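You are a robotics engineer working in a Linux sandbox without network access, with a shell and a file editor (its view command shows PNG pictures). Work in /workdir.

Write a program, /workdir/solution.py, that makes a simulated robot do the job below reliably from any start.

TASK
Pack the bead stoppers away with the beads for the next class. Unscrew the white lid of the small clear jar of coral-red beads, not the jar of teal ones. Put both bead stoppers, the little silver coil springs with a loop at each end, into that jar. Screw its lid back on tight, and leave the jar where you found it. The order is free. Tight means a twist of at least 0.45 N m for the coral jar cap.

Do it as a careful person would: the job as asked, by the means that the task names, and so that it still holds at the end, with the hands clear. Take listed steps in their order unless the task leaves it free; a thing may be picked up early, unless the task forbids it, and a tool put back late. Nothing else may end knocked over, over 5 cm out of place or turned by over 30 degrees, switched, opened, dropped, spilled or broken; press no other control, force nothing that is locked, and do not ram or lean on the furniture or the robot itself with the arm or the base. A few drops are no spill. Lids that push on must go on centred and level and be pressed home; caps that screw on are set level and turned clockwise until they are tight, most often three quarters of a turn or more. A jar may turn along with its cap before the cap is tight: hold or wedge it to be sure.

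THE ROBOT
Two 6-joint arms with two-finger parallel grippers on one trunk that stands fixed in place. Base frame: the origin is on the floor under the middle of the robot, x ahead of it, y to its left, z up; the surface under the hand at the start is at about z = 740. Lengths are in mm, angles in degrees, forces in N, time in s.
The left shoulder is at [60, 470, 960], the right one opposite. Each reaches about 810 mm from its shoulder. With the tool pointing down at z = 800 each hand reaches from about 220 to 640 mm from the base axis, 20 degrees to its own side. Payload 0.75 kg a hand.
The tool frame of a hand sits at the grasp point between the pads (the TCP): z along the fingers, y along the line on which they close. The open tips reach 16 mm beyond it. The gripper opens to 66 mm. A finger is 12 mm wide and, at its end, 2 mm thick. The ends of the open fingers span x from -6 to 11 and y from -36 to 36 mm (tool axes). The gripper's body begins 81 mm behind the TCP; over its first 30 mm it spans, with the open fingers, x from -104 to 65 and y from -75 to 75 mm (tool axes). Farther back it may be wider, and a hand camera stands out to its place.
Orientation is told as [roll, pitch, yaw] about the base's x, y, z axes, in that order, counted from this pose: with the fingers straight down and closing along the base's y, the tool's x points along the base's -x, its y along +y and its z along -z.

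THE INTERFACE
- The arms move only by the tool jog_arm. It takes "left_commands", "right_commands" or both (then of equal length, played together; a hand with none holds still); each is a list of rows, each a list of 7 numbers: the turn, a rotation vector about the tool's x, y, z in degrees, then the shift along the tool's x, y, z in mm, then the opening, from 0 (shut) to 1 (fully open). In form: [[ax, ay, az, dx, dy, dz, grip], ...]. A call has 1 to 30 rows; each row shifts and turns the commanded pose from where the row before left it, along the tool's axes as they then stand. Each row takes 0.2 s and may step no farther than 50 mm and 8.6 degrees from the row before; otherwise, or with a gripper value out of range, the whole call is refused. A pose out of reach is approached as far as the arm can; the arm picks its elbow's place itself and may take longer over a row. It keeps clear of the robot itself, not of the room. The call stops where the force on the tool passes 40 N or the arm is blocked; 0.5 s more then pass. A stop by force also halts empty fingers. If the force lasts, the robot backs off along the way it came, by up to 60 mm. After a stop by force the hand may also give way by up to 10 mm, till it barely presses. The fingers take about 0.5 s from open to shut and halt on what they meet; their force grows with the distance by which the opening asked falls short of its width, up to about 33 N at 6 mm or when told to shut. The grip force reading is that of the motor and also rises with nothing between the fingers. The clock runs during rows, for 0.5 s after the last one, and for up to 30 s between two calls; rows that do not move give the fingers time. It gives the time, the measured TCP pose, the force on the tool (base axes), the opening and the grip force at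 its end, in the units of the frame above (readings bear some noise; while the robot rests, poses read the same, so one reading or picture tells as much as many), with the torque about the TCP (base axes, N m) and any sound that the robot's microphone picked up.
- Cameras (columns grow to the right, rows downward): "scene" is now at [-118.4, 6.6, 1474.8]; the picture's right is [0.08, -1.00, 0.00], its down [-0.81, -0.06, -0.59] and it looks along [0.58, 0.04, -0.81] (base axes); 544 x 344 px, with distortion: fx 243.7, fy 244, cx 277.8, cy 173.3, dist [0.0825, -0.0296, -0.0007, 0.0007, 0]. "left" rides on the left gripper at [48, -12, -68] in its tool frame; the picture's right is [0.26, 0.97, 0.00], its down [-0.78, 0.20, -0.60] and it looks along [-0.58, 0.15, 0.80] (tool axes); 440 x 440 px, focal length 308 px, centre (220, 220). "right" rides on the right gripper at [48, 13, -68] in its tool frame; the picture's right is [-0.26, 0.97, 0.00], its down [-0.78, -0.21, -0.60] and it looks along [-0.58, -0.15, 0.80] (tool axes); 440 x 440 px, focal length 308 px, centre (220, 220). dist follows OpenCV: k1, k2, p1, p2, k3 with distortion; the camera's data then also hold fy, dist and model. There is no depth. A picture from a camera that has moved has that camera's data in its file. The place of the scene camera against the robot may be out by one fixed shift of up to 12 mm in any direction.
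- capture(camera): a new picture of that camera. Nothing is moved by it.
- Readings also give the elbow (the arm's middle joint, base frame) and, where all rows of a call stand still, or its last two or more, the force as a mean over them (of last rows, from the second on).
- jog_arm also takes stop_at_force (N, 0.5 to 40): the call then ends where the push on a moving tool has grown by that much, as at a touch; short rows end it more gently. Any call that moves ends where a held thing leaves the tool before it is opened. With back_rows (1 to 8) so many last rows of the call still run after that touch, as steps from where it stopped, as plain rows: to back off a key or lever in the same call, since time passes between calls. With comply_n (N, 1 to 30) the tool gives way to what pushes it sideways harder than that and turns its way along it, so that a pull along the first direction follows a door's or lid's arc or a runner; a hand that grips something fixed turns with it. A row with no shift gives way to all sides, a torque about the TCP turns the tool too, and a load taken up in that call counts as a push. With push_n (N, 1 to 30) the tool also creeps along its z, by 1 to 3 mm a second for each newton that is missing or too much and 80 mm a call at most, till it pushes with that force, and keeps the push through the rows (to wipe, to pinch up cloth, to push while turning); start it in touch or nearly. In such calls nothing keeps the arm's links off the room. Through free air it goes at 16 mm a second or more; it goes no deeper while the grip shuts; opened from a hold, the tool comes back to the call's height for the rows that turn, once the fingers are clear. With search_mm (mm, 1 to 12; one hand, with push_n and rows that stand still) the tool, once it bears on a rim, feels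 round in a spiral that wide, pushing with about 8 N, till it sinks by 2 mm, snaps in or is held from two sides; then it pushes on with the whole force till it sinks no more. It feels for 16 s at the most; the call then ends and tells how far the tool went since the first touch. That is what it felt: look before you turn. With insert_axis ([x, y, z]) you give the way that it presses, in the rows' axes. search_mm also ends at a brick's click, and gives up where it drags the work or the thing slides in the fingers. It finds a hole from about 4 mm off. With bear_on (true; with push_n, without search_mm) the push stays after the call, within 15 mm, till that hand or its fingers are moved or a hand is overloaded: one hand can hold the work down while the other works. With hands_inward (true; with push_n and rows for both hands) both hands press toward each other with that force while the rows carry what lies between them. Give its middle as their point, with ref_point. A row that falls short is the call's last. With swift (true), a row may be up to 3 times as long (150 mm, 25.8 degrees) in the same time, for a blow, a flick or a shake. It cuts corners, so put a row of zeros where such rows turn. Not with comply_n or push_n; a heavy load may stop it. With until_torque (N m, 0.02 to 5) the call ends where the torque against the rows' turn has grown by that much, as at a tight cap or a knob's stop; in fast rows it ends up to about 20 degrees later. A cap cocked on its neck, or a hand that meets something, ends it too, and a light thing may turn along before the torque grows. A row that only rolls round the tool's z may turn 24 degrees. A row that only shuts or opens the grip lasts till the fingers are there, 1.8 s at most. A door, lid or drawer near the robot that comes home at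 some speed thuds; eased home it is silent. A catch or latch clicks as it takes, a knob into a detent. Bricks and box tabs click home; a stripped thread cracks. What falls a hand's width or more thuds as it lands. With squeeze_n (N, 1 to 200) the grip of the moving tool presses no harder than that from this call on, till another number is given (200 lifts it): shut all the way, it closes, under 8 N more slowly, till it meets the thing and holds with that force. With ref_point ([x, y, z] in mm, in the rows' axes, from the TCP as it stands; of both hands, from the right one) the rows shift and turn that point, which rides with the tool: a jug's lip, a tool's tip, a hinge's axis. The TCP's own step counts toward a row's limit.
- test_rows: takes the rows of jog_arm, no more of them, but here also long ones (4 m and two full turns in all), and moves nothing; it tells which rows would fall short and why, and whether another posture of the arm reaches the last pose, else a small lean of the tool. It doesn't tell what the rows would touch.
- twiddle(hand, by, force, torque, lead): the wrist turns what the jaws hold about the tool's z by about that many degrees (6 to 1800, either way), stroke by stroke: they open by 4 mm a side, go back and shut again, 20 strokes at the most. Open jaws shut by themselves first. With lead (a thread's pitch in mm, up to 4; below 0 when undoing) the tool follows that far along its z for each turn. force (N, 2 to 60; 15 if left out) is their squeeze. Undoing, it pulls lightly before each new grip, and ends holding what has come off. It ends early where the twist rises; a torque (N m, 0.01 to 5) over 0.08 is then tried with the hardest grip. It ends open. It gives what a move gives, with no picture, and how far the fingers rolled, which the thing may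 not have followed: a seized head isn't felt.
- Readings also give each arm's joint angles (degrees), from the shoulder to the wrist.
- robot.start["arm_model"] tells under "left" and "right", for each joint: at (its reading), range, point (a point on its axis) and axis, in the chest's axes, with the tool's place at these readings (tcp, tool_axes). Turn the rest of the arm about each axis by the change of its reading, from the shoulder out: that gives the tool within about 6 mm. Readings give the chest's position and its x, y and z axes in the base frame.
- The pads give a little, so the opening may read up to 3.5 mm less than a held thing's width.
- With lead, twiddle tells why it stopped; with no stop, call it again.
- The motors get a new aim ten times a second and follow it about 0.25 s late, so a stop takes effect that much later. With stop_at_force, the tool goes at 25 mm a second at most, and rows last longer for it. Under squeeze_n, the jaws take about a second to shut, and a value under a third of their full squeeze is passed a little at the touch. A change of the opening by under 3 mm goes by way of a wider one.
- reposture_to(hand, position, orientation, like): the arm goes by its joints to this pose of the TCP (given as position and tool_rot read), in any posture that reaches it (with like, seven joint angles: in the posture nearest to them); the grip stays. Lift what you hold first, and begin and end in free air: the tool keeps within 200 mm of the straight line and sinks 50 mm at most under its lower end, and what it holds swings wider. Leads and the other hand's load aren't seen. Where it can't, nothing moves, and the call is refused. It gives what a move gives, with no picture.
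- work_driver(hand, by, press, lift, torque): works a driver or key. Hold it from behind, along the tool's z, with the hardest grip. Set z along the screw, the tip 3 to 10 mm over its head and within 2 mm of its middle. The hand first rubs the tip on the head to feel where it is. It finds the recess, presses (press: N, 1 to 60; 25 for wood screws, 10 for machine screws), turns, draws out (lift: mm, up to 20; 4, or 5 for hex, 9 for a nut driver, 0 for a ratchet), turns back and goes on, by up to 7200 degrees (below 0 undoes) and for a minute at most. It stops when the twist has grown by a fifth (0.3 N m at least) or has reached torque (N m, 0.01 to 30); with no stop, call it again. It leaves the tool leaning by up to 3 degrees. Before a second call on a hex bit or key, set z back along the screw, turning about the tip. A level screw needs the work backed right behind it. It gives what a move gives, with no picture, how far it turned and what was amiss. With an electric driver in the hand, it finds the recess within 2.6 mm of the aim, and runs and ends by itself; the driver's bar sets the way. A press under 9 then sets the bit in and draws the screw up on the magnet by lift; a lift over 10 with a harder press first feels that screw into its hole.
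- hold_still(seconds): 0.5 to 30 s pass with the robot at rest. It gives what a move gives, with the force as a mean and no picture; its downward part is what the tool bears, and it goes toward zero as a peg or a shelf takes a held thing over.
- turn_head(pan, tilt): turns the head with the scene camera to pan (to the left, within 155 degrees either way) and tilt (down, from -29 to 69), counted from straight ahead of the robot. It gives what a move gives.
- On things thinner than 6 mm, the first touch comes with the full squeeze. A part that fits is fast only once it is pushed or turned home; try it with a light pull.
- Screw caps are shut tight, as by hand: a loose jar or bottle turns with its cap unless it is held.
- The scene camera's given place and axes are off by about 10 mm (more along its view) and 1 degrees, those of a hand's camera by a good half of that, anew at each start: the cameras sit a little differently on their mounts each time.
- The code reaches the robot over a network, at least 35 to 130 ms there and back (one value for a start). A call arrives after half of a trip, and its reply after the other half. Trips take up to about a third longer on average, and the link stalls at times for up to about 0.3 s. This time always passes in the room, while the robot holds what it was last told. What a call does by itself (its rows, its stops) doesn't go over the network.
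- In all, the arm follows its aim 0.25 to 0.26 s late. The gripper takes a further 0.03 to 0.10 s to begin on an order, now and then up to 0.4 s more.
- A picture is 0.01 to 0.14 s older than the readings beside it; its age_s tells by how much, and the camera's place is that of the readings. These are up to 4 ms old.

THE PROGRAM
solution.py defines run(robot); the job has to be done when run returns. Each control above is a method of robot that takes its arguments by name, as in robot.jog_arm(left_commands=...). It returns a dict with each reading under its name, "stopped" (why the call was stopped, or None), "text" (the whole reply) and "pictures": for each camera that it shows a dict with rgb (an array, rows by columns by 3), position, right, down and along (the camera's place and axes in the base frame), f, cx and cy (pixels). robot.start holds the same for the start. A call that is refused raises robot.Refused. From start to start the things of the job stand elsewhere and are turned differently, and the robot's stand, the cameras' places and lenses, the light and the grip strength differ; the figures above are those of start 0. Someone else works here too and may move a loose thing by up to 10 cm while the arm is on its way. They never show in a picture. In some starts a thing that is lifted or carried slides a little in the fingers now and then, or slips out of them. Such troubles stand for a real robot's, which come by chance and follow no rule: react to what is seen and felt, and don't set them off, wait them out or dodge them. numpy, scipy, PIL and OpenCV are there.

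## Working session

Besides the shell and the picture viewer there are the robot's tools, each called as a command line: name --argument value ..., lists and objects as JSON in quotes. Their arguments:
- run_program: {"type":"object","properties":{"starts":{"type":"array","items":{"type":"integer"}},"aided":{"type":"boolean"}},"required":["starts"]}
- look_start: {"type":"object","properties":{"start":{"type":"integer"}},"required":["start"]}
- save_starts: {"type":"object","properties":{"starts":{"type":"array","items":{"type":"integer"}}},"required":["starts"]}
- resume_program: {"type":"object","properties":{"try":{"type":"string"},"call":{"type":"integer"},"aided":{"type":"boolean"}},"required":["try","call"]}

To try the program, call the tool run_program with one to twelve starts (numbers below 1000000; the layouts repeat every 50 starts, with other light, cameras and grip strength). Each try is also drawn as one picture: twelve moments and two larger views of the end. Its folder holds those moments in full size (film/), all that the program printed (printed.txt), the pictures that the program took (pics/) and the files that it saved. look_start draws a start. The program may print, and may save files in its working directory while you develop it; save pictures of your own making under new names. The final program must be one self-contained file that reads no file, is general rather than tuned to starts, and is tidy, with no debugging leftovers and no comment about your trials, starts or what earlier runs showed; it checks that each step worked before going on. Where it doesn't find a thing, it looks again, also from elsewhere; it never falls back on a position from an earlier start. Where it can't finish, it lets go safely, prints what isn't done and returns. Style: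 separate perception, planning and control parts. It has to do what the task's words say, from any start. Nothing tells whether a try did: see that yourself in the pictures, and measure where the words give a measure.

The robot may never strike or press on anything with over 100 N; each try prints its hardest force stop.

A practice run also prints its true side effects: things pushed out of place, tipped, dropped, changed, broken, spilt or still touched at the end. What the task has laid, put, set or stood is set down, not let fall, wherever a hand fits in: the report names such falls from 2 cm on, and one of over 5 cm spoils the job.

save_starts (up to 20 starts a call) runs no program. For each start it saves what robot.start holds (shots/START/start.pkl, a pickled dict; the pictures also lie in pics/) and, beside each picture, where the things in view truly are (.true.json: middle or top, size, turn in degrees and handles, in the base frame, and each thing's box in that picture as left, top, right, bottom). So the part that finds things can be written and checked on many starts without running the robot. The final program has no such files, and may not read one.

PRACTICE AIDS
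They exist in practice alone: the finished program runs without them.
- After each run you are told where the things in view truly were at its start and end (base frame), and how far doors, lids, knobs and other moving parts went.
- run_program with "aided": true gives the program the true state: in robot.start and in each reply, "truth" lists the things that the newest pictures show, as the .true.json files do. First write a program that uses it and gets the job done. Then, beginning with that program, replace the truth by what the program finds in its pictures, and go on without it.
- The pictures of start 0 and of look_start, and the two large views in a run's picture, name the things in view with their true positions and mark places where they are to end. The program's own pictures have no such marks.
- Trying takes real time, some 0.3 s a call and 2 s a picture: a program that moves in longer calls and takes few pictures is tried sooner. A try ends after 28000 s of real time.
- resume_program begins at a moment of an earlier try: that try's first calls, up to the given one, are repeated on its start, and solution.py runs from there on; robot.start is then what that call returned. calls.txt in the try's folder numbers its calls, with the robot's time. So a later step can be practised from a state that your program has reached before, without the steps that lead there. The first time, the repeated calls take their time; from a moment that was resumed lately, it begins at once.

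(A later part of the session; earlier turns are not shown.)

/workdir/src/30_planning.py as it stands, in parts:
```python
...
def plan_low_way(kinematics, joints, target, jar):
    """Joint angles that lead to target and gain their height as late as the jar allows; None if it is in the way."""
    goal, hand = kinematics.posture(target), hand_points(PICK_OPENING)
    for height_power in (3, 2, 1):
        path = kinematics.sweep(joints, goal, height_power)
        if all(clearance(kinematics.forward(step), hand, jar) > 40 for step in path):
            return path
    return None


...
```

```bash
cd /workdir; sed -n 1,380p src/50_task.py
```

```text
# ---------------------------------------------------------------------------------------------------------------------
# The job
# ---------------------------------------------------------------------------------------------------------------------

STOPPER_COUNT = 2
THREAD_PITCH, THREAD_TURN = 3.5, 255.0
SEATED_HEIGHT = 3.5                     # of a lid that rests on the neck, over its place when closed
TIGHT_TORQUE, TORQUE_MARGIN = 0.45, 0.15        # the margin is for the wrist's friction, which grows with the load
SNUG_TORQUE, AIMED_TORQUE = 0.3, 0.76
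EDGE_ON_AREA, PLAIN_AREA = 50.0, 150.0  # square mm that a stopper in the jar covers: at the least, and beyond doubt


class LostSight(Failure):
    """A thing is not where it was last seen."""


class Mark:
    """The middle of the closed lid as an arm finds it in one posture, with the hand's lean there."""

    def __init__(self, arm, centre):
        self.arm, self.centre, self.lean = arm, centre, arm.lean

    def recall(self, drift=0.0):
        self.arm.lean = self.lean
        return self.centre + drift


def see_lid(arm, guess, spread):
    """The lid near the guess; if it doesn't show, the hand backs off a little and looks again."""
    lid = find_lid(arm.look(), guess, spread)
    if lid is None:
        lid = find_lid(arm.look(), guess, spread + 15, tilt_spread=8)
    if lid is None and not arm.holding:
        arm.move(arm.pose.advanced(-15), step=8)
        lid = find_lid(arm.look(), guess, spread + 15)
    if lid is None:
        raise LostSight(f"the {arm.side} camera doesn't find the lid")
    return lid


def count_near(point, places):
    return sum(np.linalg.norm(point - place) < 30 for place in places)


def attempt(step, undo, times=3):
    """Run step; where it loses sight of something, undo it and start it afresh."""
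    for times_left in reversed(range(times)):
        try:
            return step()
        except LostSight:
            undo()
            if not times_left:
                raise


class Jar:
    """Finding, holding, opening and closing the jar."""

    def __init__(self, rig, left, right):
        self.rig, self.left, self.right = rig, left, right
        self.front = self.side = self.mouth = self.top = None       # marks for the four postures at the jar
        self.front_pose = self.release_pitch = None                 # the left hand's stand-off; its slant at the mouth
        self.seat = None                                            # the closed lid, in the holding left hand's frame
        self.seat_over_beads = None                                 # the way from the beads to there
        self.home = None                                            # where the right hand first found the lid
        self.drift = np.zeros(3)                                    # how far the jar has moved since it was marked
        self.lid_state = "untouched"

    @property
    def centre(self):
        return self.top.centre + self.drift

    def centre_in(self, view):
        """The middle of the closed lid as that view has it, if it shows the beads; else as the right hand found it."""
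        beads = locate_beads(view, self.centre - UP * BEADS_UNDER_LID, 45)
        return self.centre if beads is None else beads + UP * BEADS_UNDER_LID

    # --- Finding it --------------------------------------------------------------------------------------------------

    def guesses(self):
        """Places where the lid may be: where it was, then by the head's camera, then by a sweep of the left hand."""
        def within_reach(view):
            places = [place + UP * BEADS_UNDER_LID for place, _ in coral_patches(view, LID_Z - BEADS_UNDER_LID)]
            return [place for place in places if np.linalg.norm(place - left.kinematics.shoulder) < 850 and
                    np.linalg.norm(place - right.kinematics.shoulder) < 700]

        left, right = self.left, self.right
        if self.home is not None:
            yield self.home
        yield from within_reach(self.rig.scene_view())
        for pan in (-20, 10):
            self.rig.call("turn_head", pan=pan, tilt=55)
            yield from within_reach(self.rig.scene_view())
        for point in plan_survey((330, 470), (-200, 0, 200), LID_Z, left.pose.p):
            right.stand_aside(point)
            view = left.look_at(point, 300)
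            yield from within_reach(view) if view else []

    def find(self):
        """Find coral beads under a white lid with the left camera; gives roughly the lid's middle."""
        for guess in self.guesses():
            self.right.stand_aside(guess)
            view = self.left.look_at(guess - UP * 20, 230)
            beads = view and locate_beads(view, guess - UP * BEADS_UNDER_LID, 150)
            if beads is not None and is_white(view, Lid(beads + UP * BEADS_UNDER_LID)):
                return beads + UP * BEADS_UNDER_LID
        raise Failure("the jar of coral beads wasn't found")

    def mark_front(self, guess):
        """Note where the jar is for the stand-off from which the left camera will watch it."""
        left = self.left
        self.front_pose = plan_view(left.kinematics, left.mount, guess - UP * 30, 200)
        if self.front_pose is None:
            raise Failure("the jar is out of the left hand's reach")
        left.swing(self.front_pose)
        left.settle(self.front_pose, 3)
        beads = locate_beads(left.look(), guess - UP * BEADS_UNDER_LID, 60)
        if beads is None:
            raise LostSight("the left camera doesn't find the jar")
        self.front, self.drift = Mark(left, beads + UP * BEADS_UNDER_LID), np.zeros(3)

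    def mark_mouth(self, centre):
        """While the lid is on and easy to see, note where the jar is for the posture that will fill it. Where the lid
        doesn't stand out from what lies behind it, look from higher or lower."""
        left, places = self.left, list(IN_SIGHT)
        self.release_pitch = plan_release_pitch(left.kinematics, centre)
        for _ in range(7):
            left.swing(Pose.placing(places[0], centre, left.lean @ facing(left.kinematics, centre, self.release_pitch)))
            lid = find_lid(left.look(), Lid(centre), (6, 30, 2.5), tilt_spread=2)
            if lid is None:
                places.append(places.pop(0))
                continue
            expected, centre = centre, left.level_by(lid).centre
            if np.linalg.norm(centre - expected) < 5:
                self.mouth = Mark(left, centre)
                left.swing(self.front_pose)
                return
        left.swing(self.front_pose)
        raise LostSight("the left camera gets no clear view of the lid")

    def inspect(self):
        """See from the front where the open jar stands now; gives that view and where the beads are in it."""
        left = self.left
        expected = self.front.recall(self.drift) - UP * BEADS_UNDER_LID
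        for _ in range(3):
            pose = self.front_pose.shifted(self.drift)
            left.swing(pose)
            left.settle(pose, 2.5)
            view = left.look()
            beads = locate_beads(view, expected, 130)
            if beads is not None:
                surprise = np.linalg.norm(beads - expected)
                self.drift, expected = self.drift + beads - expected, beads
                if surprise < 8:
                    return view, beads
        raise Failure("the open jar is no longer in sight")

    # --- The left hand on the jar ------------------------------------------------------------------------------------

    def go_beside(self, centre):
        """Bring the left hand level with the jar, short of it; gives the lid as seen from there."""
        left = self.left
        grip = plan_jar_grip(left.kinematics, centre)
        left.swing(grip.advanced(-115).shifted(UP * 25))
        left.settle(grip.advanced(-80), 4)
        guess = nearest_beads(left.look(), centre - UP * BEADS_UNDER_LID) + UP * BEADS_UNDER_LID
        if np.linalg.norm(guess - centre) > 100:
            raise LostSight("the jar isn't in front of the left hand")
        left.settle(plan_jar_grip(left.kinematics, guess).advanced(-75), 8)
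        return left.level_by(see_lid(left, Lid(guess), 25))

    def hold_closed(self, centre):
        left = self.left
        lid = self.go_beside(centre)
        for back, within in ((24, 2.0), (0, 1.5)):
            left.settle(plan_jar_grip(left.kinematics, lid.centre).advanced(-back), within, step=12)
            lid = left.level_by(see_lid(left, lid, 7))
        self.clasp(lid.centre)
        self.seat = see_lid(left, lid, 5).seen_from(left.pose)
        self.side = Mark(left, left.pose.outward(self.seat.centre))
        beads = locate_beads_beside(left.look(), self.side.centre - UP * BEADS_UNDER_LID)
        self.seat_over_beads = None if beads is None else self.side.centre - beads

    def hold_open(self):
        left = self.left
        self.inspect()
        centre = self.side.recall(self.drift)
        grip = plan_jar_grip(left.kinematics, centre)
        left.swing(grip.advanced(-115).shifted(UP * 25))
        for back, within in ((65, 4.0), (24, 1.5)):
            left.settle(grip.advanced(-back), within)
        centre = self.centre_by_beads(centre)
        self.clasp(centre)
        self.note_seat(centre)

    def centre_by_beads(self, guess):
        """The middle of the closed lid, going by the beads before the left hand; the guess if they don't tell."""
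        if self.seat_over_beads is None:
            return guess
        beads = locate_beads_beside(self.left.look(), guess - self.seat_over_beads)
        return guess if beads is None else beads + self.seat_over_beads

    def note_seat(self, guess):
        """Note how high and how deep the jar lies in the left hand; sideways the fingers centre it."""
        centre = self.left.pose.inward(self.centre_by_beads(guess))
        self.seat = Lid([centre[0], self.seat.centre[1], centre[2]], self.seat.axis)

    def clasp(self, centre):
        left = self.left
        grip = plan_jar_grip(left.kinematics, centre)
        left.settle(grip, 1.3, step=8)
        if np.linalg.norm((left.pose.p - grip.p) * [1, 1, 0.6]) > 5:
            raise LostSight("the left hand doesn't get round the jar")
        left.set_grip(0)
        if abs(left.opening - 2 * JAR_RADIUS) > 7:
            raise LostSight("the left hand missed the jar")

    def unclasp(self):
        """If the left hand is beside the jar, open it and draw it back."""
        left = self.left
        held = left.pose
        if held.p[2] < LID_Z and held.R[2, 2] > -0.4:
            left.set_grip(FULL_OPENING)
            left.move(held.advanced(-65), step=12)
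            left.move(held.advanced(-115).shifted(UP * 50))

    # --- The right hand on the lid -----------------------------------------------------------------------------------

    def grip_lid(self, lid, roll):
        """Take the lid from above, with the wrist at that roll."""
        right = self.right
        if np.linalg.norm(right.pose.p - lid.centre) > 60:
            right.swing(Pose(lid.centre + UP * 70, facing(right.kinematics, lid.centre, 90)))
            lid = right.level_by(see_lid(right, lid, 35))
        right.roll(roll - right.joints[5], pace=20)
        for _ in range(3):
            right.settle(plan_lid_grip(right.pose, lid).advanced(-24), 2.0, step=10)
            lid = see_lid(right, lid, 10)
            grip = plan_lid_grip(right.pose, lid)
            right.settle(grip.advanced(-18), 1.2, step=5)
            right.move(grip, step=4, pressing=True)
            if right.pose.p[2] < grip.p[2] + 7:
                break
        else:
            raise LostSight("the right fingers land on top of the lid")
        lid = see_lid(right, lid, 6)
        right.settle(plan_lid_grip(right.pose, lid), 1.2)
        right.set_grip(0)
        if abs(right.opening - 2 * LID_RADIUS) > 5:
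            raise LostSight("the right hand missed the lid")
        return lid

    def let_go_of_lid(self, height):
        self.right.set_grip(FULL_OPENING)
        self.right.move(self.right.pose.advanced(-height), step=8)

    def regrip_lid(self, roll):
        lid = LID_IN_HAND.carried_by(self.right.pose)
        self.let_go_of_lid(20)
        attempt(lambda: self.grip_lid(lid, roll), undo=lambda: self.let_go_of_lid(20))

    def check_lid_held(self):
        if not self.right.holding:
            raise LostSight("the lid has slipped out of the right hand")

    def lid_in_hand(self):
        """The held lid in the right hand's frame."""
        right = self.right
        self.check_lid_held()
        lid = find_lid(right.look(), LID_IN_HAND.carried_by(right.pose), 12, tilt_spread=10)
        return lid.seen_from(right.pose) if lid else LID_IN_HAND

    def find_fallen_lid(self):
        """Look for the lid on the jar, then on the table under the right hand's way."""
        right, (x, y, _) = self.right, self.centre
        survey = plan_survey((x - 60, x + 80), (y - 130, y - 270, y - 410), TABLE_Z + LID_HEIGHT / 2, right.pose.p)
        for point in [self.centre, *survey]:
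            view = right.look_at(point, 250)
            lid = view and find_lid(view, Lid(point), (100, 100, 10), least_support=0.86)
            if lid:
                return lid
        raise Failure("the lid has slipped out of the right hand and wasn't found again")

    def regain_lid(self):
        """Take up the lid that has slipped out of the right hand, while the left one holds the jar."""
        right = self.right
        right.rise()
        right.set_grip(FULL_OPENING)
        lid = self.find_fallen_lid()
        on_jar = lid.centre[2] > LID_Z - 25
        if not on_jar and not can_take_lid(right.kinematics, lid.centre, self.centre):
            raise Failure("the lid has fallen where the right hand can't get at it")
        attempt(lambda: self.grip_lid(lid, -ROLL_RANGE if on_jar else 0), undo=lambda: self.let_go_of_lid(65))
        if on_jar:
            self.unscrew()
        right.rise()

    def lid_over_seat(self, height):
        """The place at that height over the closed lid's, and the held lid: as the left camera sees it, or else by the
        right hand's reckoning."""
        seat = self.seat.carried_by(self.left.pose)
        goal = Lid(seat.centre + seat.axis * height, seat.axis)
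        for spread, tilt_spread in ((12, 3), (22, 7)):
            lid = find_lid(self.left.look(), goal, spread, tilt_spread, least_support=0.68)
            if lid:
                return goal, lid
        lid = self.lid_in_hand().carried_by(self.right.pose)
        return goal, Lid(seat.centre + lid.centre - self.centre, lid.axis)

    def lid_lies_at(self, height, within):
        goal, lid = self.lid_over_seat(height)
        return abs(lid.centre[2] - goal.centre[2]) < within and angle_between(lid.axis, goal.axis) < 4

    def shift(self, shift):
        """Set the closed jar, which the right hand holds by its lid, down a little to one side."""
        right = self.right
        start = right.pose
        right.settle(start.shifted(UP * 5), 2, step=3)
        right.settle(start.shifted(UP * 5 + shift), 1.5, step=5)
        right.move(start.shifted(shift - UP * 2), step=2, pressing=True)

    # --- Opening -----------------------------------------------------------------------------------------------------

    def open(self):
        attempt(self.take_hold, undo=self.let_go)
        self.unscrew()
        attempt(self.carry_lid_aside, undo=self.regain_lid)
        self.unclasp()

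    def take_hold(self):
        """Get the jar into the left hand and its lid into the right one; shift it first if it is too far for that."""
        left, right = self.left, self.right
        from_afar = self.find()
        from_side = self.go_beside(from_afar).centre
        shift = plan_jar_shift(left.kinematics, from_side, left.lean)
        left.move(left.pose.advanced(-40).shifted(UP * 25))
        if shift.any():
            found = self.grip_lid(Lid(from_afar), 0).centre
            self.home = found if self.home is None else self.home
            self.shift(shift)
            self.let_go_of_lid(60)
            right.stand_aside(from_afar)
        self.mark_front(from_afar + shift)
        self.mark_mouth(from_side + shift)
        self.hold_closed(from_side + shift)
        self.top = Mark(right, self.grip_lid(Lid(from_afar + shift), ROLL_RANGE).centre)
        self.home = self.top.centre if self.home is None else self.home

    def unscrew(self):
        """Turn the wrist back to its end and lift the lid. If that wasn't enough, go on with a light twist only."""
        right = self.right
        self.lid_state = "loose"
        for most_torque in (3.0, 0.4, 0.4):
            right.roll(-ROLL_RANGE - right.joints[5], THREAD_PITCH, until_torque=most_torque)
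            turned = right.pose
            right.move(turned.advanced(-11), step=3)
            goal, lid = self.lid_over_seat(13)
            if lid.centre[2] > goal.centre[2] - 6:
                self.lid_state = "off"
                return
            right.move(turned, step=3, pressing=True)
            self.regrip_lid(ROLL_RANGE)
        raise Failure("the lid doesn't come off")

    def carry_lid_aside(self):
        self.right.move(self.right.pose.shifted(UP * 20), step=10)
        self.right.stand_aside(self.centre)
        self.check_lid_held()

    # --- Closing -----------------------------------------------------------------------------------------------------

    def close(self):
        attempt(self.hold_open, undo=self.unclasp)
        for _ in range(3):
            attempt(self.seat_lid, undo=self.regain_lid)
            if self.screw_on():
                self.put_home()
                return
```

```bash
cd /workdir; sed -n 380,730p src/50_task.py; cat dev/t_low2.py
```

```text
                return
            self.unscrew()
            self.note_seat(self.left.pose.outward(self.seat.centre))
        raise Failure("the lid doesn't go on straight")

    def seat_lid(self):
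        """Bring the lid over the jar, line it up by the left camera and set it on the neck."""
        right = self.right
        centre = self.top.recall(self.drift)
        if np.linalg.norm(right.pose.p - centre) > 60:
            over = Pose(centre + UP * 35, facing(right.kinematics, centre, 90))
            right.swing_joints(np.r_[right.kinematics.posture(right.as_read(over))[:5], -ROLL_RANGE])
        in_hand = self.lid_in_hand()
        right.settle(plan_lid_grip(right.pose, Lid(centre + UP * 15), in_hand), 2, step=8)
        for search_width in (3.0, 4.5, 6.0, 8.0):
            if self.lower_lid(self.line_up_lid(in_hand), search_width):
                break
            right.move(right.pose.shifted(UP * 8), step=3)
            self.note_seat(self.left.pose.outward(self.seat.centre))
        else:
            raise Failure("the lid doesn't sit on the neck")
        self.lid_state = "loose"
        in_hand = self.lid_in_hand()
        if np.linalg.norm(in_hand.centre[:2]) > 2.5 or angle_between(in_hand.axis, LID_IN_HAND.axis) > 4:
            right.roll(20, THREAD_PITCH)
            self.regrip_lid(-ROLL_RANGE)

    def line_up_lid(self, in_hand):
        """Bring the lid level and 11 mm over its closed place; gives the shift that is still missing."""
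        right = self.right
        for tries_left in reversed(range(5)):
            self.check_lid_held()
            goal, lid = self.lid_over_seat(11)
            miss = goal.centre - lid.centre
            if not tries_left or np.linalg.norm(miss[:2]) < 0.9 and angle_between(lid.axis, goal.axis) < 1.5:
                return miss
            target = Lid(right.pose.outward(in_hand.centre) + miss, goal.axis)
            right.settle(plan_lid_grip(right.pose, target, Lid(in_hand.centre, right.pose.R.T @ lid.axis)), 0.9, step=5)

    def lower_lid(self, miss, search_width):
        """Lower the lined-up lid, feeling round if it lands on the rim; tells whether it sits on the neck."""
        right = self.right
        right.move(right.pose.shifted(miss - UP * 11), step=2, pressing=True)
        if self.lid_lies_at(SEATED_HEIGHT, 2.0):
            return True
        self.check_lid_held()
        right.feel_round(search_width, push=7.0)
        return self.lid_lies_at(SEATED_HEIGHT, 2.0)

    def screw_on(self):
        """Turn the lid clockwise until it is tight; tells whether it went down straight."""
        right = self.right
        turned, drag = 0.0, 0.2
        while turned < 2.5 * THREAD_TURN:
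            if right.joints[5] > ROLL_RANGE - 35:
                self.regrip_lid(-ROLL_RANGE)
            start = right.joints[5]
            room, free = ROLL_RANGE - 25 - start, THREAD_TURN - 50 - turned
            if free > 10:
                stopped = right.roll(min(room, free), THREAD_PITCH, until_torque=0.35)
                drag = drag if stopped else np.clip(right.twist, 0.08, 0.3)
            else:
                stopped = right.roll(room, THREAD_PITCH, pace=3, until_torque=0.25)
            if stopped and self.tighten(SNUG_TORQUE, drag) > SNUG_TORQUE:
                if not self.lid_lies_at(0, 2.0):
                    return False
                if self.tighten(AIMED_TORQUE, drag) > TIGHT_TORQUE + TORQUE_MARGIN:
                    self.lid_state = "tight"
                    return True
                self.lid_state, turned = "shut, but not tight", turned + THREAD_TURN / 2
            turned += max(right.joints[5] - start, 10)
        return self.lid_state != "loose"

    def tighten(self, aim, drag):
        """Wind the wrist up degree by degree until the torque reaches aim or grows no more; gives the greatest torque
        beyond the wrist's own drag. The lid moves in jerks, so only the mean over three steps counts."""
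        right = self.right
        twists, peak, steps_since_peak = [0.0, 0.0], 0.0, 0
        while peak <= aim and steps_since_peak < 8 and len(twists) < 40 and right.joints[5] < ROLL_RANGE + 5:
            right.roll(1.0)
            twists.append(right.twist - drag)
            torque = np.mean(twists[-3:])
            peak, steps_since_peak = (torque, 0) if torque > peak else (peak, steps_since_peak + 1)
        return peak

    def put_home(self):
        """Let go of the closed jar, and set it back if it has strayed from where it was found."""
        right = self.right
        self.let_go_of_lid(25)
        self.unclasp()
        for _ in range(3):
            lid = see_lid(right, Lid(LID_IN_HAND.carried_by(right.pose.advanced(25)).centre), 12)
            self.drift = lid.centre - self.top.centre
            if np.linalg.norm((self.home - lid.centre)[:2]) < 5:
                break
            self.shift((self.home - self.grip_lid(lid, 0).centre) * [1, 1, 0])
            self.let_go_of_lid(25)
        self.let_go()

    def let_go(self):
        """Take both hands away from the jar."""
        if self.right.pose.p[2] < LID_Z + 50:
            self.let_go_of_lid(60)
        self.unclasp()


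class Picker:
    """One hand's work on the table: finding stoppers, picking them up and laying things down."""

    FAINT, CLEAR = 0.048, 0.065         # scores of a stopper from afar
    # On the way down: how far short of the stopper the hand looks, how exactly, how widely, and the least score
    CLOSE_LOOKS = ((STAND_OFF, 4.0, 35, 0.08), (26.0, 2.0, 10, 0.05), (HOVER, 1.5, 6, 0.04))

    def __init__(self, arm, other_arm, jar, survey_xs, survey_ys):
        self.arm, self.other_arm, self.jar = arm, other_arm, jar
        self.survey_xs, self.survey_ys = np.array(survey_xs), np.array(survey_ys)
        self.hints, self.examined, self.misses, self.given_up = [], [], [], []
        self.misjudged = None           # a stopper that lay otherwise than it seemed from afar, as seen from close by

    def look_at(self, point):
        self.other_arm.stand_aside(point)
        return self.arm.look_at(point, 270)

    def note(self, view, half_width=160):
        """Keep what may be stoppers on the table as hints; gives the clear ones that are still worth a try."""
        found = find_stoppers(view, view.sighted(TABLE_Z + COIL_RADIUS), half_width, self.FAINT)
        found = [stopper for stopper in found if not count_near(stopper.centre, self.given_up)]
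        for stopper in found:
            if not count_near(stopper.centre, self.hints + (self.examined if stopper.score < self.CLEAR else [])):
                self.hints.append(stopper.centre)
        return [stopper for stopper in found if stopper.score > self.CLEAR]

    def fetch(self):
        """Look at the hinted places, then all round the jar, and pick up the first stopper that can be had; gives its
        outline in the tool frame, or None."""
        jar = self.jar.centre
        survey = plan_survey(jar[0] + self.survey_xs, jar[1] + self.survey_ys, TABLE_Z, self.arm.pose.p)
        self.examined, self.misses = [], []
        for _ in range(25):
            if not self.hints and not survey:
                break
            point = (self.hints or survey).pop(0)
            self.examined.append(point)
            view = self.look_at(point)
            found = self.note(view) if view else []
            load = self.try_for(found[0], self.jar.centre_in(view)) if found else None
            if load is not None:
                return load
        return None

    def try_for(self, stopper, jar):
        """Pick the stopper up or else draw it nearer; gives what pick gives. If it stays on the table, it is noted for
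        another try, or given up after several."""
        self.hints = [hint for hint in self.hints if not count_near(hint, [stopper.centre])]
        if self.misjudged and count_near(self.misjudged.centre, [stopper.centre]):
            stopper, self.misjudged = Stopper(stopper.centre, self.misjudged.heading), None
        axes = plan_pick(self.arm.kinematics, stopper, jar)
        load = None if axes is None else self.pick(stopper, axes)
        if load is None:
            place = self.draw_nearer(stopper, jar) if axes is None else stopper.centre
            self.misses.append(place)
            if count_near(place, self.misses) < 4:
                self.hints.insert(0, place)
            else:
                self.given_up.append(place)
        return load

    def pick(self, stopper, axes):
        """Pinch the stopper across its coil and lift it; gives its outline in the tool frame, or None."""
        arm, load = self.arm, None
        stopper = self.pinch(stopper, axes, PICK_OPENING)
        if stopper and arm.holding and arm.opening < 18:
            load = load_in_hand(Pose([*arm.pose.p[:2], pick_pose(stopper, axes).p[2]], arm.pose.R), stopper)
        elif stopper:
            arm.set_grip(PICK_OPENING)
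        arm.rise(CARRY_Z)
        if load is None or not arm.holding:
            arm.rise()
            arm.set_grip(FULL_OPENING)
            return None
        return load

    def draw_nearer(self, stopper, jar):
        """Move a stopper that can't be picked up as it lies, just above the table; gives where to look for it."""
        arm = self.arm
        plan = plan_draw(arm.kinematics, stopper.centre, jar)
        if plan is None:
            return stopper.centre
        axes, shift = plan
        if self.pinch(stopper, axes, WIDE_OPENING) and arm.holding:
            lifted = arm.pose.shifted(UP * 9)
            arm.move(lifted, step=4)
            arm.move(lifted.shifted(shift), step=10)
            arm.touch_down(rows=7)
        place = np.r_[arm.pose.p[:2], stopper.centre[2]]
        arm.set_grip(WIDE_OPENING)
        arm.rise()
        arm.set_grip(FULL_OPENING)
        return place

    def pinch(self, stopper, axes, opening):
        """Come down to the stopper picture by picture, set the fingertips on the table and close them; gives the
        stopper as last seen, or None if it is gone or lies another way."""
        arm = self.arm
        self.other_arm.stand_aside(stopper.centre)
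        arm.swing(at_travel_height(stand_off(pick_pose(stopper, axes), STAND_OFF)))
        for distance, within, spread, least_score in self.CLOSE_LOOKS:
            arm.settle(stand_off(pick_pose(stopper, axes), distance), within, step=max(12, distance / 3), tries=4)
            heading, stopper = stopper.heading, track_stopper(arm.look(), stopper, spread, least_score)
            if stopper is None or abs(wrapped(stopper.heading - heading, 180)) > 35:
                self.misjudged = stopper
                return None
            axes = turn(UP * wrapped(stopper.heading - heading, 180)) @ axes
            if arm.opening > opening + 5:
                arm.set_grip(opening)
        arm.settle(stand_off(pick_pose(stopper, axes), HOVER), 1.4, step=8, tries=4)
        arm.move(pick_pose(stopper, axes), step=4, pressing=True)
        arm.touch_down()
        arm.shut_softly()
        return stopper

    def lay_down(self, toward):
        """Lay what the hand holds on bare table beside the jar, on the side toward that point; gives the place."""
        arm, jar = self.arm, self.jar.centre
        place = np.r_[jar[:2] + 170 * unit((toward - jar)[:2]), TABLE_Z + COIL_RADIUS]
        arm.rise()
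        view = self.look_at(place)
        spot = view and Stopper(find_bare_spot(view, place, 40), bearing(place - arm.kinematics.shoulder))
        axes = spot and plan_pick(arm.kinematics, spot, jar)
        if axes is None:
            raise Failure(f"the {arm.side} hand finds no place for what it holds")
        pose = pick_pose(spot, axes)
        arm.swing(at_travel_height(pose))
        arm.settle(pose.shifted(UP * 28), 4)
        arm.move(pose.shifted(UP * 16), step=4, pressing=True)
        arm.touch_down(rows=9)
        arm.set_grip(arm.opening + 16)
        arm.rise()
        arm.set_grip(FULL_OPENING)
        return spot.centre


class Job:
    """The whole job: the left hand packs, and the right one passes over what the left one can't pick up."""

    def __init__(self, robot):
        rig = Rig(robot)
        self.left, self.right = Arm(rig, "left"), Arm(rig, "right")
        self.jar = Jar(rig, self.left, self.right)
        self.packer = Picker(self.left, self.right, self.jar, (-70, 80), (360, 200, 40, -120))
        self.helper = Picker(self.right, self.left, self.jar, (-60, 100), (100, -60, -220))
        self.packed = 0

    def do(self):
        for arm in (self.left, self.right):
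            arm.renew_aim()
            arm.calibrate_camera()
        self.packer.note(self.left.look(), half_width=220)
        for rounds_left in reversed(range(3)):
            self.jar.open()
            more_in_reach = self.pack()
            self.jar.close()
            if self.packed == STOPPER_COUNT or not rounds_left or not (more_in_reach or self.pass_over()):
                return

    def pack(self):
        """Put stoppers into the open jar; tells whether it had to stop with some still within the left hand's reach."""
        contents = self.jar.inspect()
        for _ in range(4 * STOPPER_COUNT):
            load = self.packer.fetch()
            if load is None:
                return False
            let_go = any(self.left.holding and self.put_in(load) for _ in range(3))
            if self.left.holding:
                self.packer.hints.insert(0, self.packer.lay_down(self.left.kinematics.shoulder))
                return True
            self.left.set_grip(FULL_OPENING)
            before, contents = contents, self.jar.inspect()
            self.packed += changed_area(before, contents) > (EDGE_ON_AREA if let_go else PLAIN_AREA)
            if self.packed == STOPPER_COUNT:
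                return False
        return True

    def put_in(self, load):
        """Lower the stopper into the jar's mouth and let it go there; tells whether it got that far."""
        arm, jar = self.left, self.jar
        arm.carry_low(jar.front_pose.shifted(jar.drift), jar.centre)
        jar.inspect()
        opening = max(arm.opening + 7, 20.0)
        mouth = jar.mouth.recall(jar.drift) + UP * RIM_OVER_LID
        pose = plan_release(mouth, arm.lean @ facing(arm.kinematics, mouth, jar.release_pitch), load, opening)
        if not arm.holding or not reaches(arm.kinematics, arm.as_read(pose), stretch=0.985):
            return False
        arm.swing(pose.shifted(UP * 52))
        arm.move(pose.shifted(UP * 34), step=8)
        if arm.settle(pose.shifted(UP * 18), 2.0, step=8, tries=4):
            arm.settle(pose, 2.5, step=5, tries=4)
        arrived = arm.holding and np.linalg.norm((arm.pose.p - pose.p) * [1, 1, 0.4]) < 6
        if arrived:
            arm.set_grip(opening)
        arm.move(Pose([*arm.pose.p[:2], pose.p[2] + 35], arm.pose.R), step=8)
        return arrived

    def pass_over(self):
        """With the jar closed, lay a stopper where the left hand can have it; tells whether there was one."""
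        self.left.swing_joints(self.left.rest_joints)
        self.helper.hints, self.helper.given_up = self.packer.given_up, []
        for _ in range(3):
            if self.helper.fetch() is None:
                return False
            place = self.helper.lay_down(self.left.kinematics.shoulder)
            view = self.helper.look_at(place)
            if view and any(np.linalg.norm(found.centre - place) < 60 for found in self.helper.note(view)):
                self.packer.hints, self.packer.given_up = [place], []
                return True
        return False

    def wind_down(self):
        """Put down whatever is held and take the hands clear."""
        self.jar.unclasp()
        if self.left.holding:
            self.packer.lay_down(self.left.kinematics.shoulder)
        self.left.rise()
        if self.right.holding and (self.jar.lid_state == "off" or self.right.opening < LID_RADIUS):
            self.left.swing_joints(self.left.rest_joints)
            self.helper.lay_down(self.right.kinematics.shoulder)
        self.jar.let_go()

    def undone(self):
        """What is left of the job, in words."""
        things = [] if self.jar.lid_state == "tight" else [f"the lid is {self.jar.lid_state}"]
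        if self.packed < STOPPER_COUNT:
            things.append(f"{STOPPER_COUNT - self.packed} of {STOPPER_COUNT} stoppers were not seen to go into the jar")
        return things


def run(robot):
    job = Job(robot)
    for step in (job.do, job.wind_down):
        try:
            step()
        except Exception as trouble:                # whatever went wrong, the hands still have to let go
            print(f"Stopped: {trouble}.")
    undone = job.undone()
    print(f"Not done: {'; '.join(undone)}." if undone else "Both stoppers are in the jar and its lid is tight.")
from lib import *
from multiprocessing import Pool
G=dict(globals()); exec(open('/workdir/src_v13/30_planning.py').read(),G)
L=pickle.load(open('layouts.pkl','rb'))
S=pickle.load(open('/workdir/shots/0/start.pkl','rb')); k=Kinematics(S,'left')
sm=Pose(S['left_position'],attitude(*S['left_tool_rot'])).inverse()@stated_camera(S['pictures']['left'])
def one(n):
    j,st=L[n]; j=np.array(j); out=[]; front=plan_view(k,sm,j-UP*30,200)
    for p,h in st.items():
        s=Stopper(p,h); b=plan_pick(k,s,j)
        if b is None or front is None: continue
        P=pick_pose(s,b); q=k.posture(Pose([*P.p[:2],CARRY_Z],P.R)); r=[]
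        for f in (G['plan_low_way'],plan_low_way):
            w=f(k,q,front,j); r+=[0,0] if w is None else [k.forward(w[len(w)//2]).p[2],min(clearance(k.forward(x),hand_points(25),j) for x in w)]
        out.append(r+[clearance(front,hand_points(25),j)])
    return out
with Pool(2) as P: R=np.array(sum(P.map(one,sorted(L)),[]))
print(len(R),'none old/new',(R[:,0]==0).sum(),(R[:,2]==0).sum(),'mid z',np.percentile(R[:,0],[5,50,95]),np.percentile(R[:,2],[5,50,95]),'clear',np.percentile(R[R[:,0]>0,1],[0,5,50]),np.percentile(R[R[:,2]>0,3],[0,5,50]),'front',np.percentile(R[:,4],[0,50,100]))
print(R[np.abs(R[:,0]-R[:,2])>1])
```

```bash
cd /workdir; sed -i 's/hand, jar) > 40 for step in path/hand, jar) > 33 for step in path/' src/30_planning.py; ./build.sh src/50_task.py; cd dev; time python3 t_low2.py; cd ..; awk 'length>120' solution.py; python3 -m pyflakes solution.py
```

```text
1887 solution.py
93 none old/new 0 0 mid z [821.1 824.9 846.8] [821.1 824.9 850.6] clear [29.4 31.5 38.9] [33.  34.1 38.9] front [38.9 43.2 55.1]
[[848.7  38.9 827.8  34.2  38.9]
 [828.9  31.6 850.6  34.1  46.3]
 [825.4  30.  886.4  36.9  46.3]
 [843.2  31.2 882.   38.9  38.9]
 [843.2  38.9 824.5  38.9  38.9]
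 [845.5  30.8 882.6  34.8  46.3]
 [824.5  30.5 842.2  34.1  38.9]
 [885.2  38.9 827.8  38.9  38.9]
 [850.6  29.4 888.8  34.6  46.3]]
real	0m11.189s
user	0m20.633s
sys	0m0.109s
python3.13: No module named pyflakes
```

```bash
cd /workdir; sed -i 's/hand, jar) > 33 for step in path/hand, jar) > 30 for step in path/' src/30_planning.py; ./build.sh src/50_task.py; cd dev; time python3 t_low2.py; cd ..; cat dev/dbg.py dev/trace.py dev/ev.sh; cat dev/probe_drops.py
```

```text
1887 solution.py
93 none old/new 0 0 mid z [821.1 824.9 846.8] [821.1 824.9 843.8] clear [29.4 31.5 38.9] [30.5 32.7 38.9] front [38.9 43.2 55.1]
[[848.7  38.9 827.8  34.2  38.9]
 [825.4  30.  844.7  32.1  46.3]
 [843.2  38.9 824.5  38.9  38.9]
 [885.2  38.9 827.8  38.9  38.9]
 [850.6  29.4 888.8  34.6  46.3]]


import pickle as _pk, re as _re
np.set_printoptions(suppress=True, linewidth=220, precision=1)
LOG = []
def say(*a): print(*a)
def tr(rig, name): return [t for t in rig.reading.get('truth', []) if t['name'] == name]
def trs(rig):
    return ' '.join(f"{n[-7:]}{t['centre']}y{t['yaw']:.0f}t{t['tilt']}".replace('.0', '') for n in ('coral bead jar', 'coral jar cap', 'spring bead stopper') for t in tr(rig, n))
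_look = Arm.look
def _logged_look(self):
    v = _look(self)
    LOG.append(dict(side=self.side, rgb=v.rgb.astype(np.uint8), cam=(v.camera.p, v.camera.R), tool=(v.tool.p, v.tool.R), opening=v.opening,
                    f=v.focal[0], truth=self.rig.reading.get('truth'), time=self.rig.reading['time'], lean=self.lean))
    return v
Arm.look = _logged_look
def dump(): _pk.dump(LOG, open('views.pkl', 'wb'))
CALLS=[]
_call=Rig.call
def _logged_call(self,control,**a):
    r=_call(self,control,**a)
    if control!='capture': CALLS.append(dict(control=control,args=a,reply={k:v for k,v in r.items() if k not in('pictures','truth')}))
    return r
Rig.call=_logged_call
def dump(): _pk.dump(LOG, open('views.pkl', 'wb')); _pk.dump(CALLS, open('calls.pkl', 'wb'))


import functools as _ft, traceback as _tb
_RIG = []
_ri = Rig.__init__
def _rinit(self, robot): _ri(self, robot); _RIG.append(self)
Rig.__init__ = _rinit
def _short(r):
    if isinstance(r, Lid): return f"lid{r.centre} ax{r.axis[:2]*57.3} s{r.support:.2f}"
    if isinstance(r, Stopper): return f"st{r.centre} h{r.heading:.0f} r{r.roll:.0f} s{r.score:.3f}"
    if isinstance(r, View): return ''
    if isinstance(r, (tuple, list)): return ' '.join(_short(x) for x in r)
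    if isinstance(r, np.ndarray): return str(r) if r.size <= 3 else f"mid{r[:72].mean(0)}"
    return f"{r:.2f}" if isinstance(r, (float, np.floating)) else str(r)
_F = open('trace.txt', 'w')
def note(*a): print(*a, file=_F, flush=True)
def _wrap(name, fn):
    @_ft.wraps(fn)
    def w(*a, **k):
        rig = _RIG[0]
        try: r = fn(*a, **k)
        except Failure as e:
            if not getattr(e, 'told', 0): e.told = 1; note(f"{rig.reading['time']:.0f}", name, 'RAISED', e, f"v{len(LOG)-1}", trs(rig))
            raise
        note(f"{rig.reading['time']:.0f}", name, '' if r is None else _short(r), f"op {rig.reading['left_opening']}/{rig.reading['right_opening']} v{len(LOG)-1}", f"drift{a[0].drift}" if name == 'inspect' else '',
             trs(rig) if name in ('inspect', 'lid_over_seat', 'hold_closed', 'pick', 'lid_in_hand') else '')
        return r
    return w
for _c in (Jar, Picker, Job):
    for _n, _f in list(vars(_c).items()):
        if callable(_f) and _n not in ('__init__', 'holds_stopper', 'guesses', 'search', 'look_at', 'undone', 'unclasp', 'let_go', 'let_go_of_lid', 'home_in'): setattr(_c, _n, _wrap(_n, _f))
see_lid = _wrap('see_lid', see_lid); changed_area = _wrap('metal', changed_area)
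_settle = Arm.settle
def _s(self, target, within=1.2, *a, **k):
    t, n = self.rig.reading['time'], len(CALLS); r = _settle(self, target, within, *a, **k)
    note(f"   {self.side[0]} settle<{within} n{len(CALLS)-n} miss{self.pose.p-target.p} q{self.joints[1:3]}", '' if r else 'FAILED'); return r
Arm.settle = _s
_play = Arm.play
_OP = {}
def _p(self, rows, **o):
    r = _play(self, rows, **o); R = self.rig.reading
    if r: note(f"   !! {self.side} {R['time']} {r[:90]} F{self.read('ft_force')} T{self.read('ft_torque')} q{self.joints}")
    if len(rows) == 1 and rows[0][2] and abs(rows[0][2]) < 1.01: note('   twist', self.read('ft_torque')[2], round(self.joints[5], 1))
    for s in ('left', 'right'):
        g = self.grip if s == self.side else _OP.get(s, (1, 0))[0]
        if s in _OP and _OP[s][0] == g == 0 and abs(_OP[s][1] - R[s + '_opening']) > 0.6: note(f"   ## {s} opening {_OP[s][1]} -> {R[s + '_opening']} at {R['time']} pos {R[s + '_position']}")
        _OP[s] = (g, R[s + '_opening'])
    snd = [l for l in R['text'].split('\n') if _re.search('sound|thud|click|crack|heard|microphone', l)]
    if snd: note('   ## sound', R['time'], snd)
    return r
Arm.play = _p
_rp = Arm.reposture
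def _r(self, joints):
    t = self.rig.reading['time']; q = self.joints; _rp(self, joints); note(f"   {'!!' if np.abs(self.joints - q).max() > 1.2 else ''} reposture {self.side} {t} -> {self.rig.reading['time']} moved {self.joints - q}")
Arm.reposture = _r
_low = plan_low_way
def plan_low_way(k, j, t, jar):
    r = _low(k, j, t, jar); note('   low way', 'NONE' if r is None else f'{len(r)} rows clearance {min(clearance(k.forward(q), hand_points(PICK_OPENING), jar) for q in r):.0f}', k.forward(j).p); return r
_track = track_stopper
def track_stopper(view, guess, spread, least):
    r = _track(view, guess, spread, least); note('   track', _short(r), r and view.tool.inward(r.centre), f"v{len(LOG)-1}"); return r
_run = run
def run(robot):
    try: _run(robot)
    finally: dump()
#!/bin/sh
# events of a run
for d in /workdir/runs/$1_start*; do echo "== ${d##*/}"; grep -E '!!|##|RAISED|FAILED|way NONE|track None|lid_lies_at False|regrip| shift|put_in False|tighten|pick  op|metal' $d/trace.txt | grep -v 'torque grew' | sed -E 's/; the commanded.* F/ F/; s/ op .* v/ v/' | awk '/ metal /{m=m" "int($3); next} {print} END{print "metal" m}' | cut -c1-${2:-190}; done


_IGNORE = []
_fs = find_stoppers
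def find_stoppers(view, centre, half_width, least_score):
    found = _fs(view, centre, half_width, least_score)
    return [s for s in found if all(np.linalg.norm((s.centre - p)[:2]) > 42 for p in _IGNORE)]
def _drop_on_way(arm, jar, rng):
    arm.renew_aim()
    target = jar.front_pose
    path = plan_low_way(arm.kinematics, arm.joints, arm.as_read(target), jar.centre)
    if path is None:
        arm.rise(); path = arm.kinematics.sweep(arm.joints, arm.kinematics.posture(arm.as_read(target)))
    k = max(0, len(path) - int(rng.integers(*BACK)))
    play = arm.play
    def opened(rows, **o):
        rows = [list(r) for r in rows]
        for r in rows[k:]: r[6] = 0.45
        return play(rows, **o)
    arm.play = opened
    try: arm._follow(path)
    finally: del arm.play
    arm.set_grip(FULL_OPENING); arm.rise()
    return arm.kinematics.forward(path[min(k + 1, len(path) - 1)]).p
def _seen(v0):
    return [t for l in LOG[v0:] for t in l['truth'] or [] if 'stopper' in t['name'] and all(np.linalg.norm((np.array(t['centre']) - p)[:2]) > 3 for p in _IGNORE)]
def _do(job):
    left, right, jar = job.left, job.right, job.jar; rig = jar.rig
    for arm in (left, right):
        arm.renew_aim(); arm.calibrate_camera()
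    job.packer.note(left.look(), half_width=220)
    attempt(jar.take_hold, undo=jar.let_go); jar.let_go(); right.stand_aside(jar.centre)
    true_jar = lambda: np.array([t['centre'] for l in LOG for t in l['truth'] or [] if t['name'] == 'coral bead jar'][-1])
    rng = np.random.default_rng(int(jar.centre[0] * 1000))
    load = job.packer.fetch()
    firsts = [np.array(t['centre']) for t in _seen(0)]
    _IGNORE[:] = [p for p in firsts if np.linalg.norm((p - left.pose.p)[:2]) > 25][:1]
    spare = list(_IGNORE)
    for n in range(DROPS):
        if load is None: break
        at = _drop_on_way(left, jar, rng)
        for p in (job.packer, job.helper): p.hints, p.examined, p.given_up, p.misjudged = [], [], [], None
        v0, j0 = len(LOG), true_jar()
        note('## DROP', n, at)
        left.swing(jar.front_pose)
        job.packer.hints = [np.r_[at[:2], 744.7]]
        load, how = job.packer.fetch(), 'left'
        if load is None:
            how = 'right'
            if job.pass_over(): load = job.packer.fetch()
        seen = _seen(v0)
        line = f"drop {n} {seen and ((np.array(seen[0]['centre']) - j0).round().astype(int).tolist(), int(seen[0]['yaw']), seen[0]['tilt'])} {how if load is not None else 'LOST'} views {v0}+{len(LOG) - v0} jar moved {np.linalg.norm(true_jar() - j0):.0f}"
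        note('## OUTCOME', line); print(line)
        if load is None and spare:
            _IGNORE[:] = [np.array(seen[-1]['centre'])] if seen else []
            right.swing_joints(right.rest_joints)
            job.packer.hints, job.packer.given_up, spare = spare, [], []
            load = job.packer.fetch()
DROPS, BACK = 6, (3, 10)
Job.do = _do
real	0m11.416s
user	0m21.327s
sys	0m0.093s
```

```bash
cd /workdir; ./build.sh src/50_task.py dev/dbg.py dev/trace.py
```

```text
1977 solution.py
```

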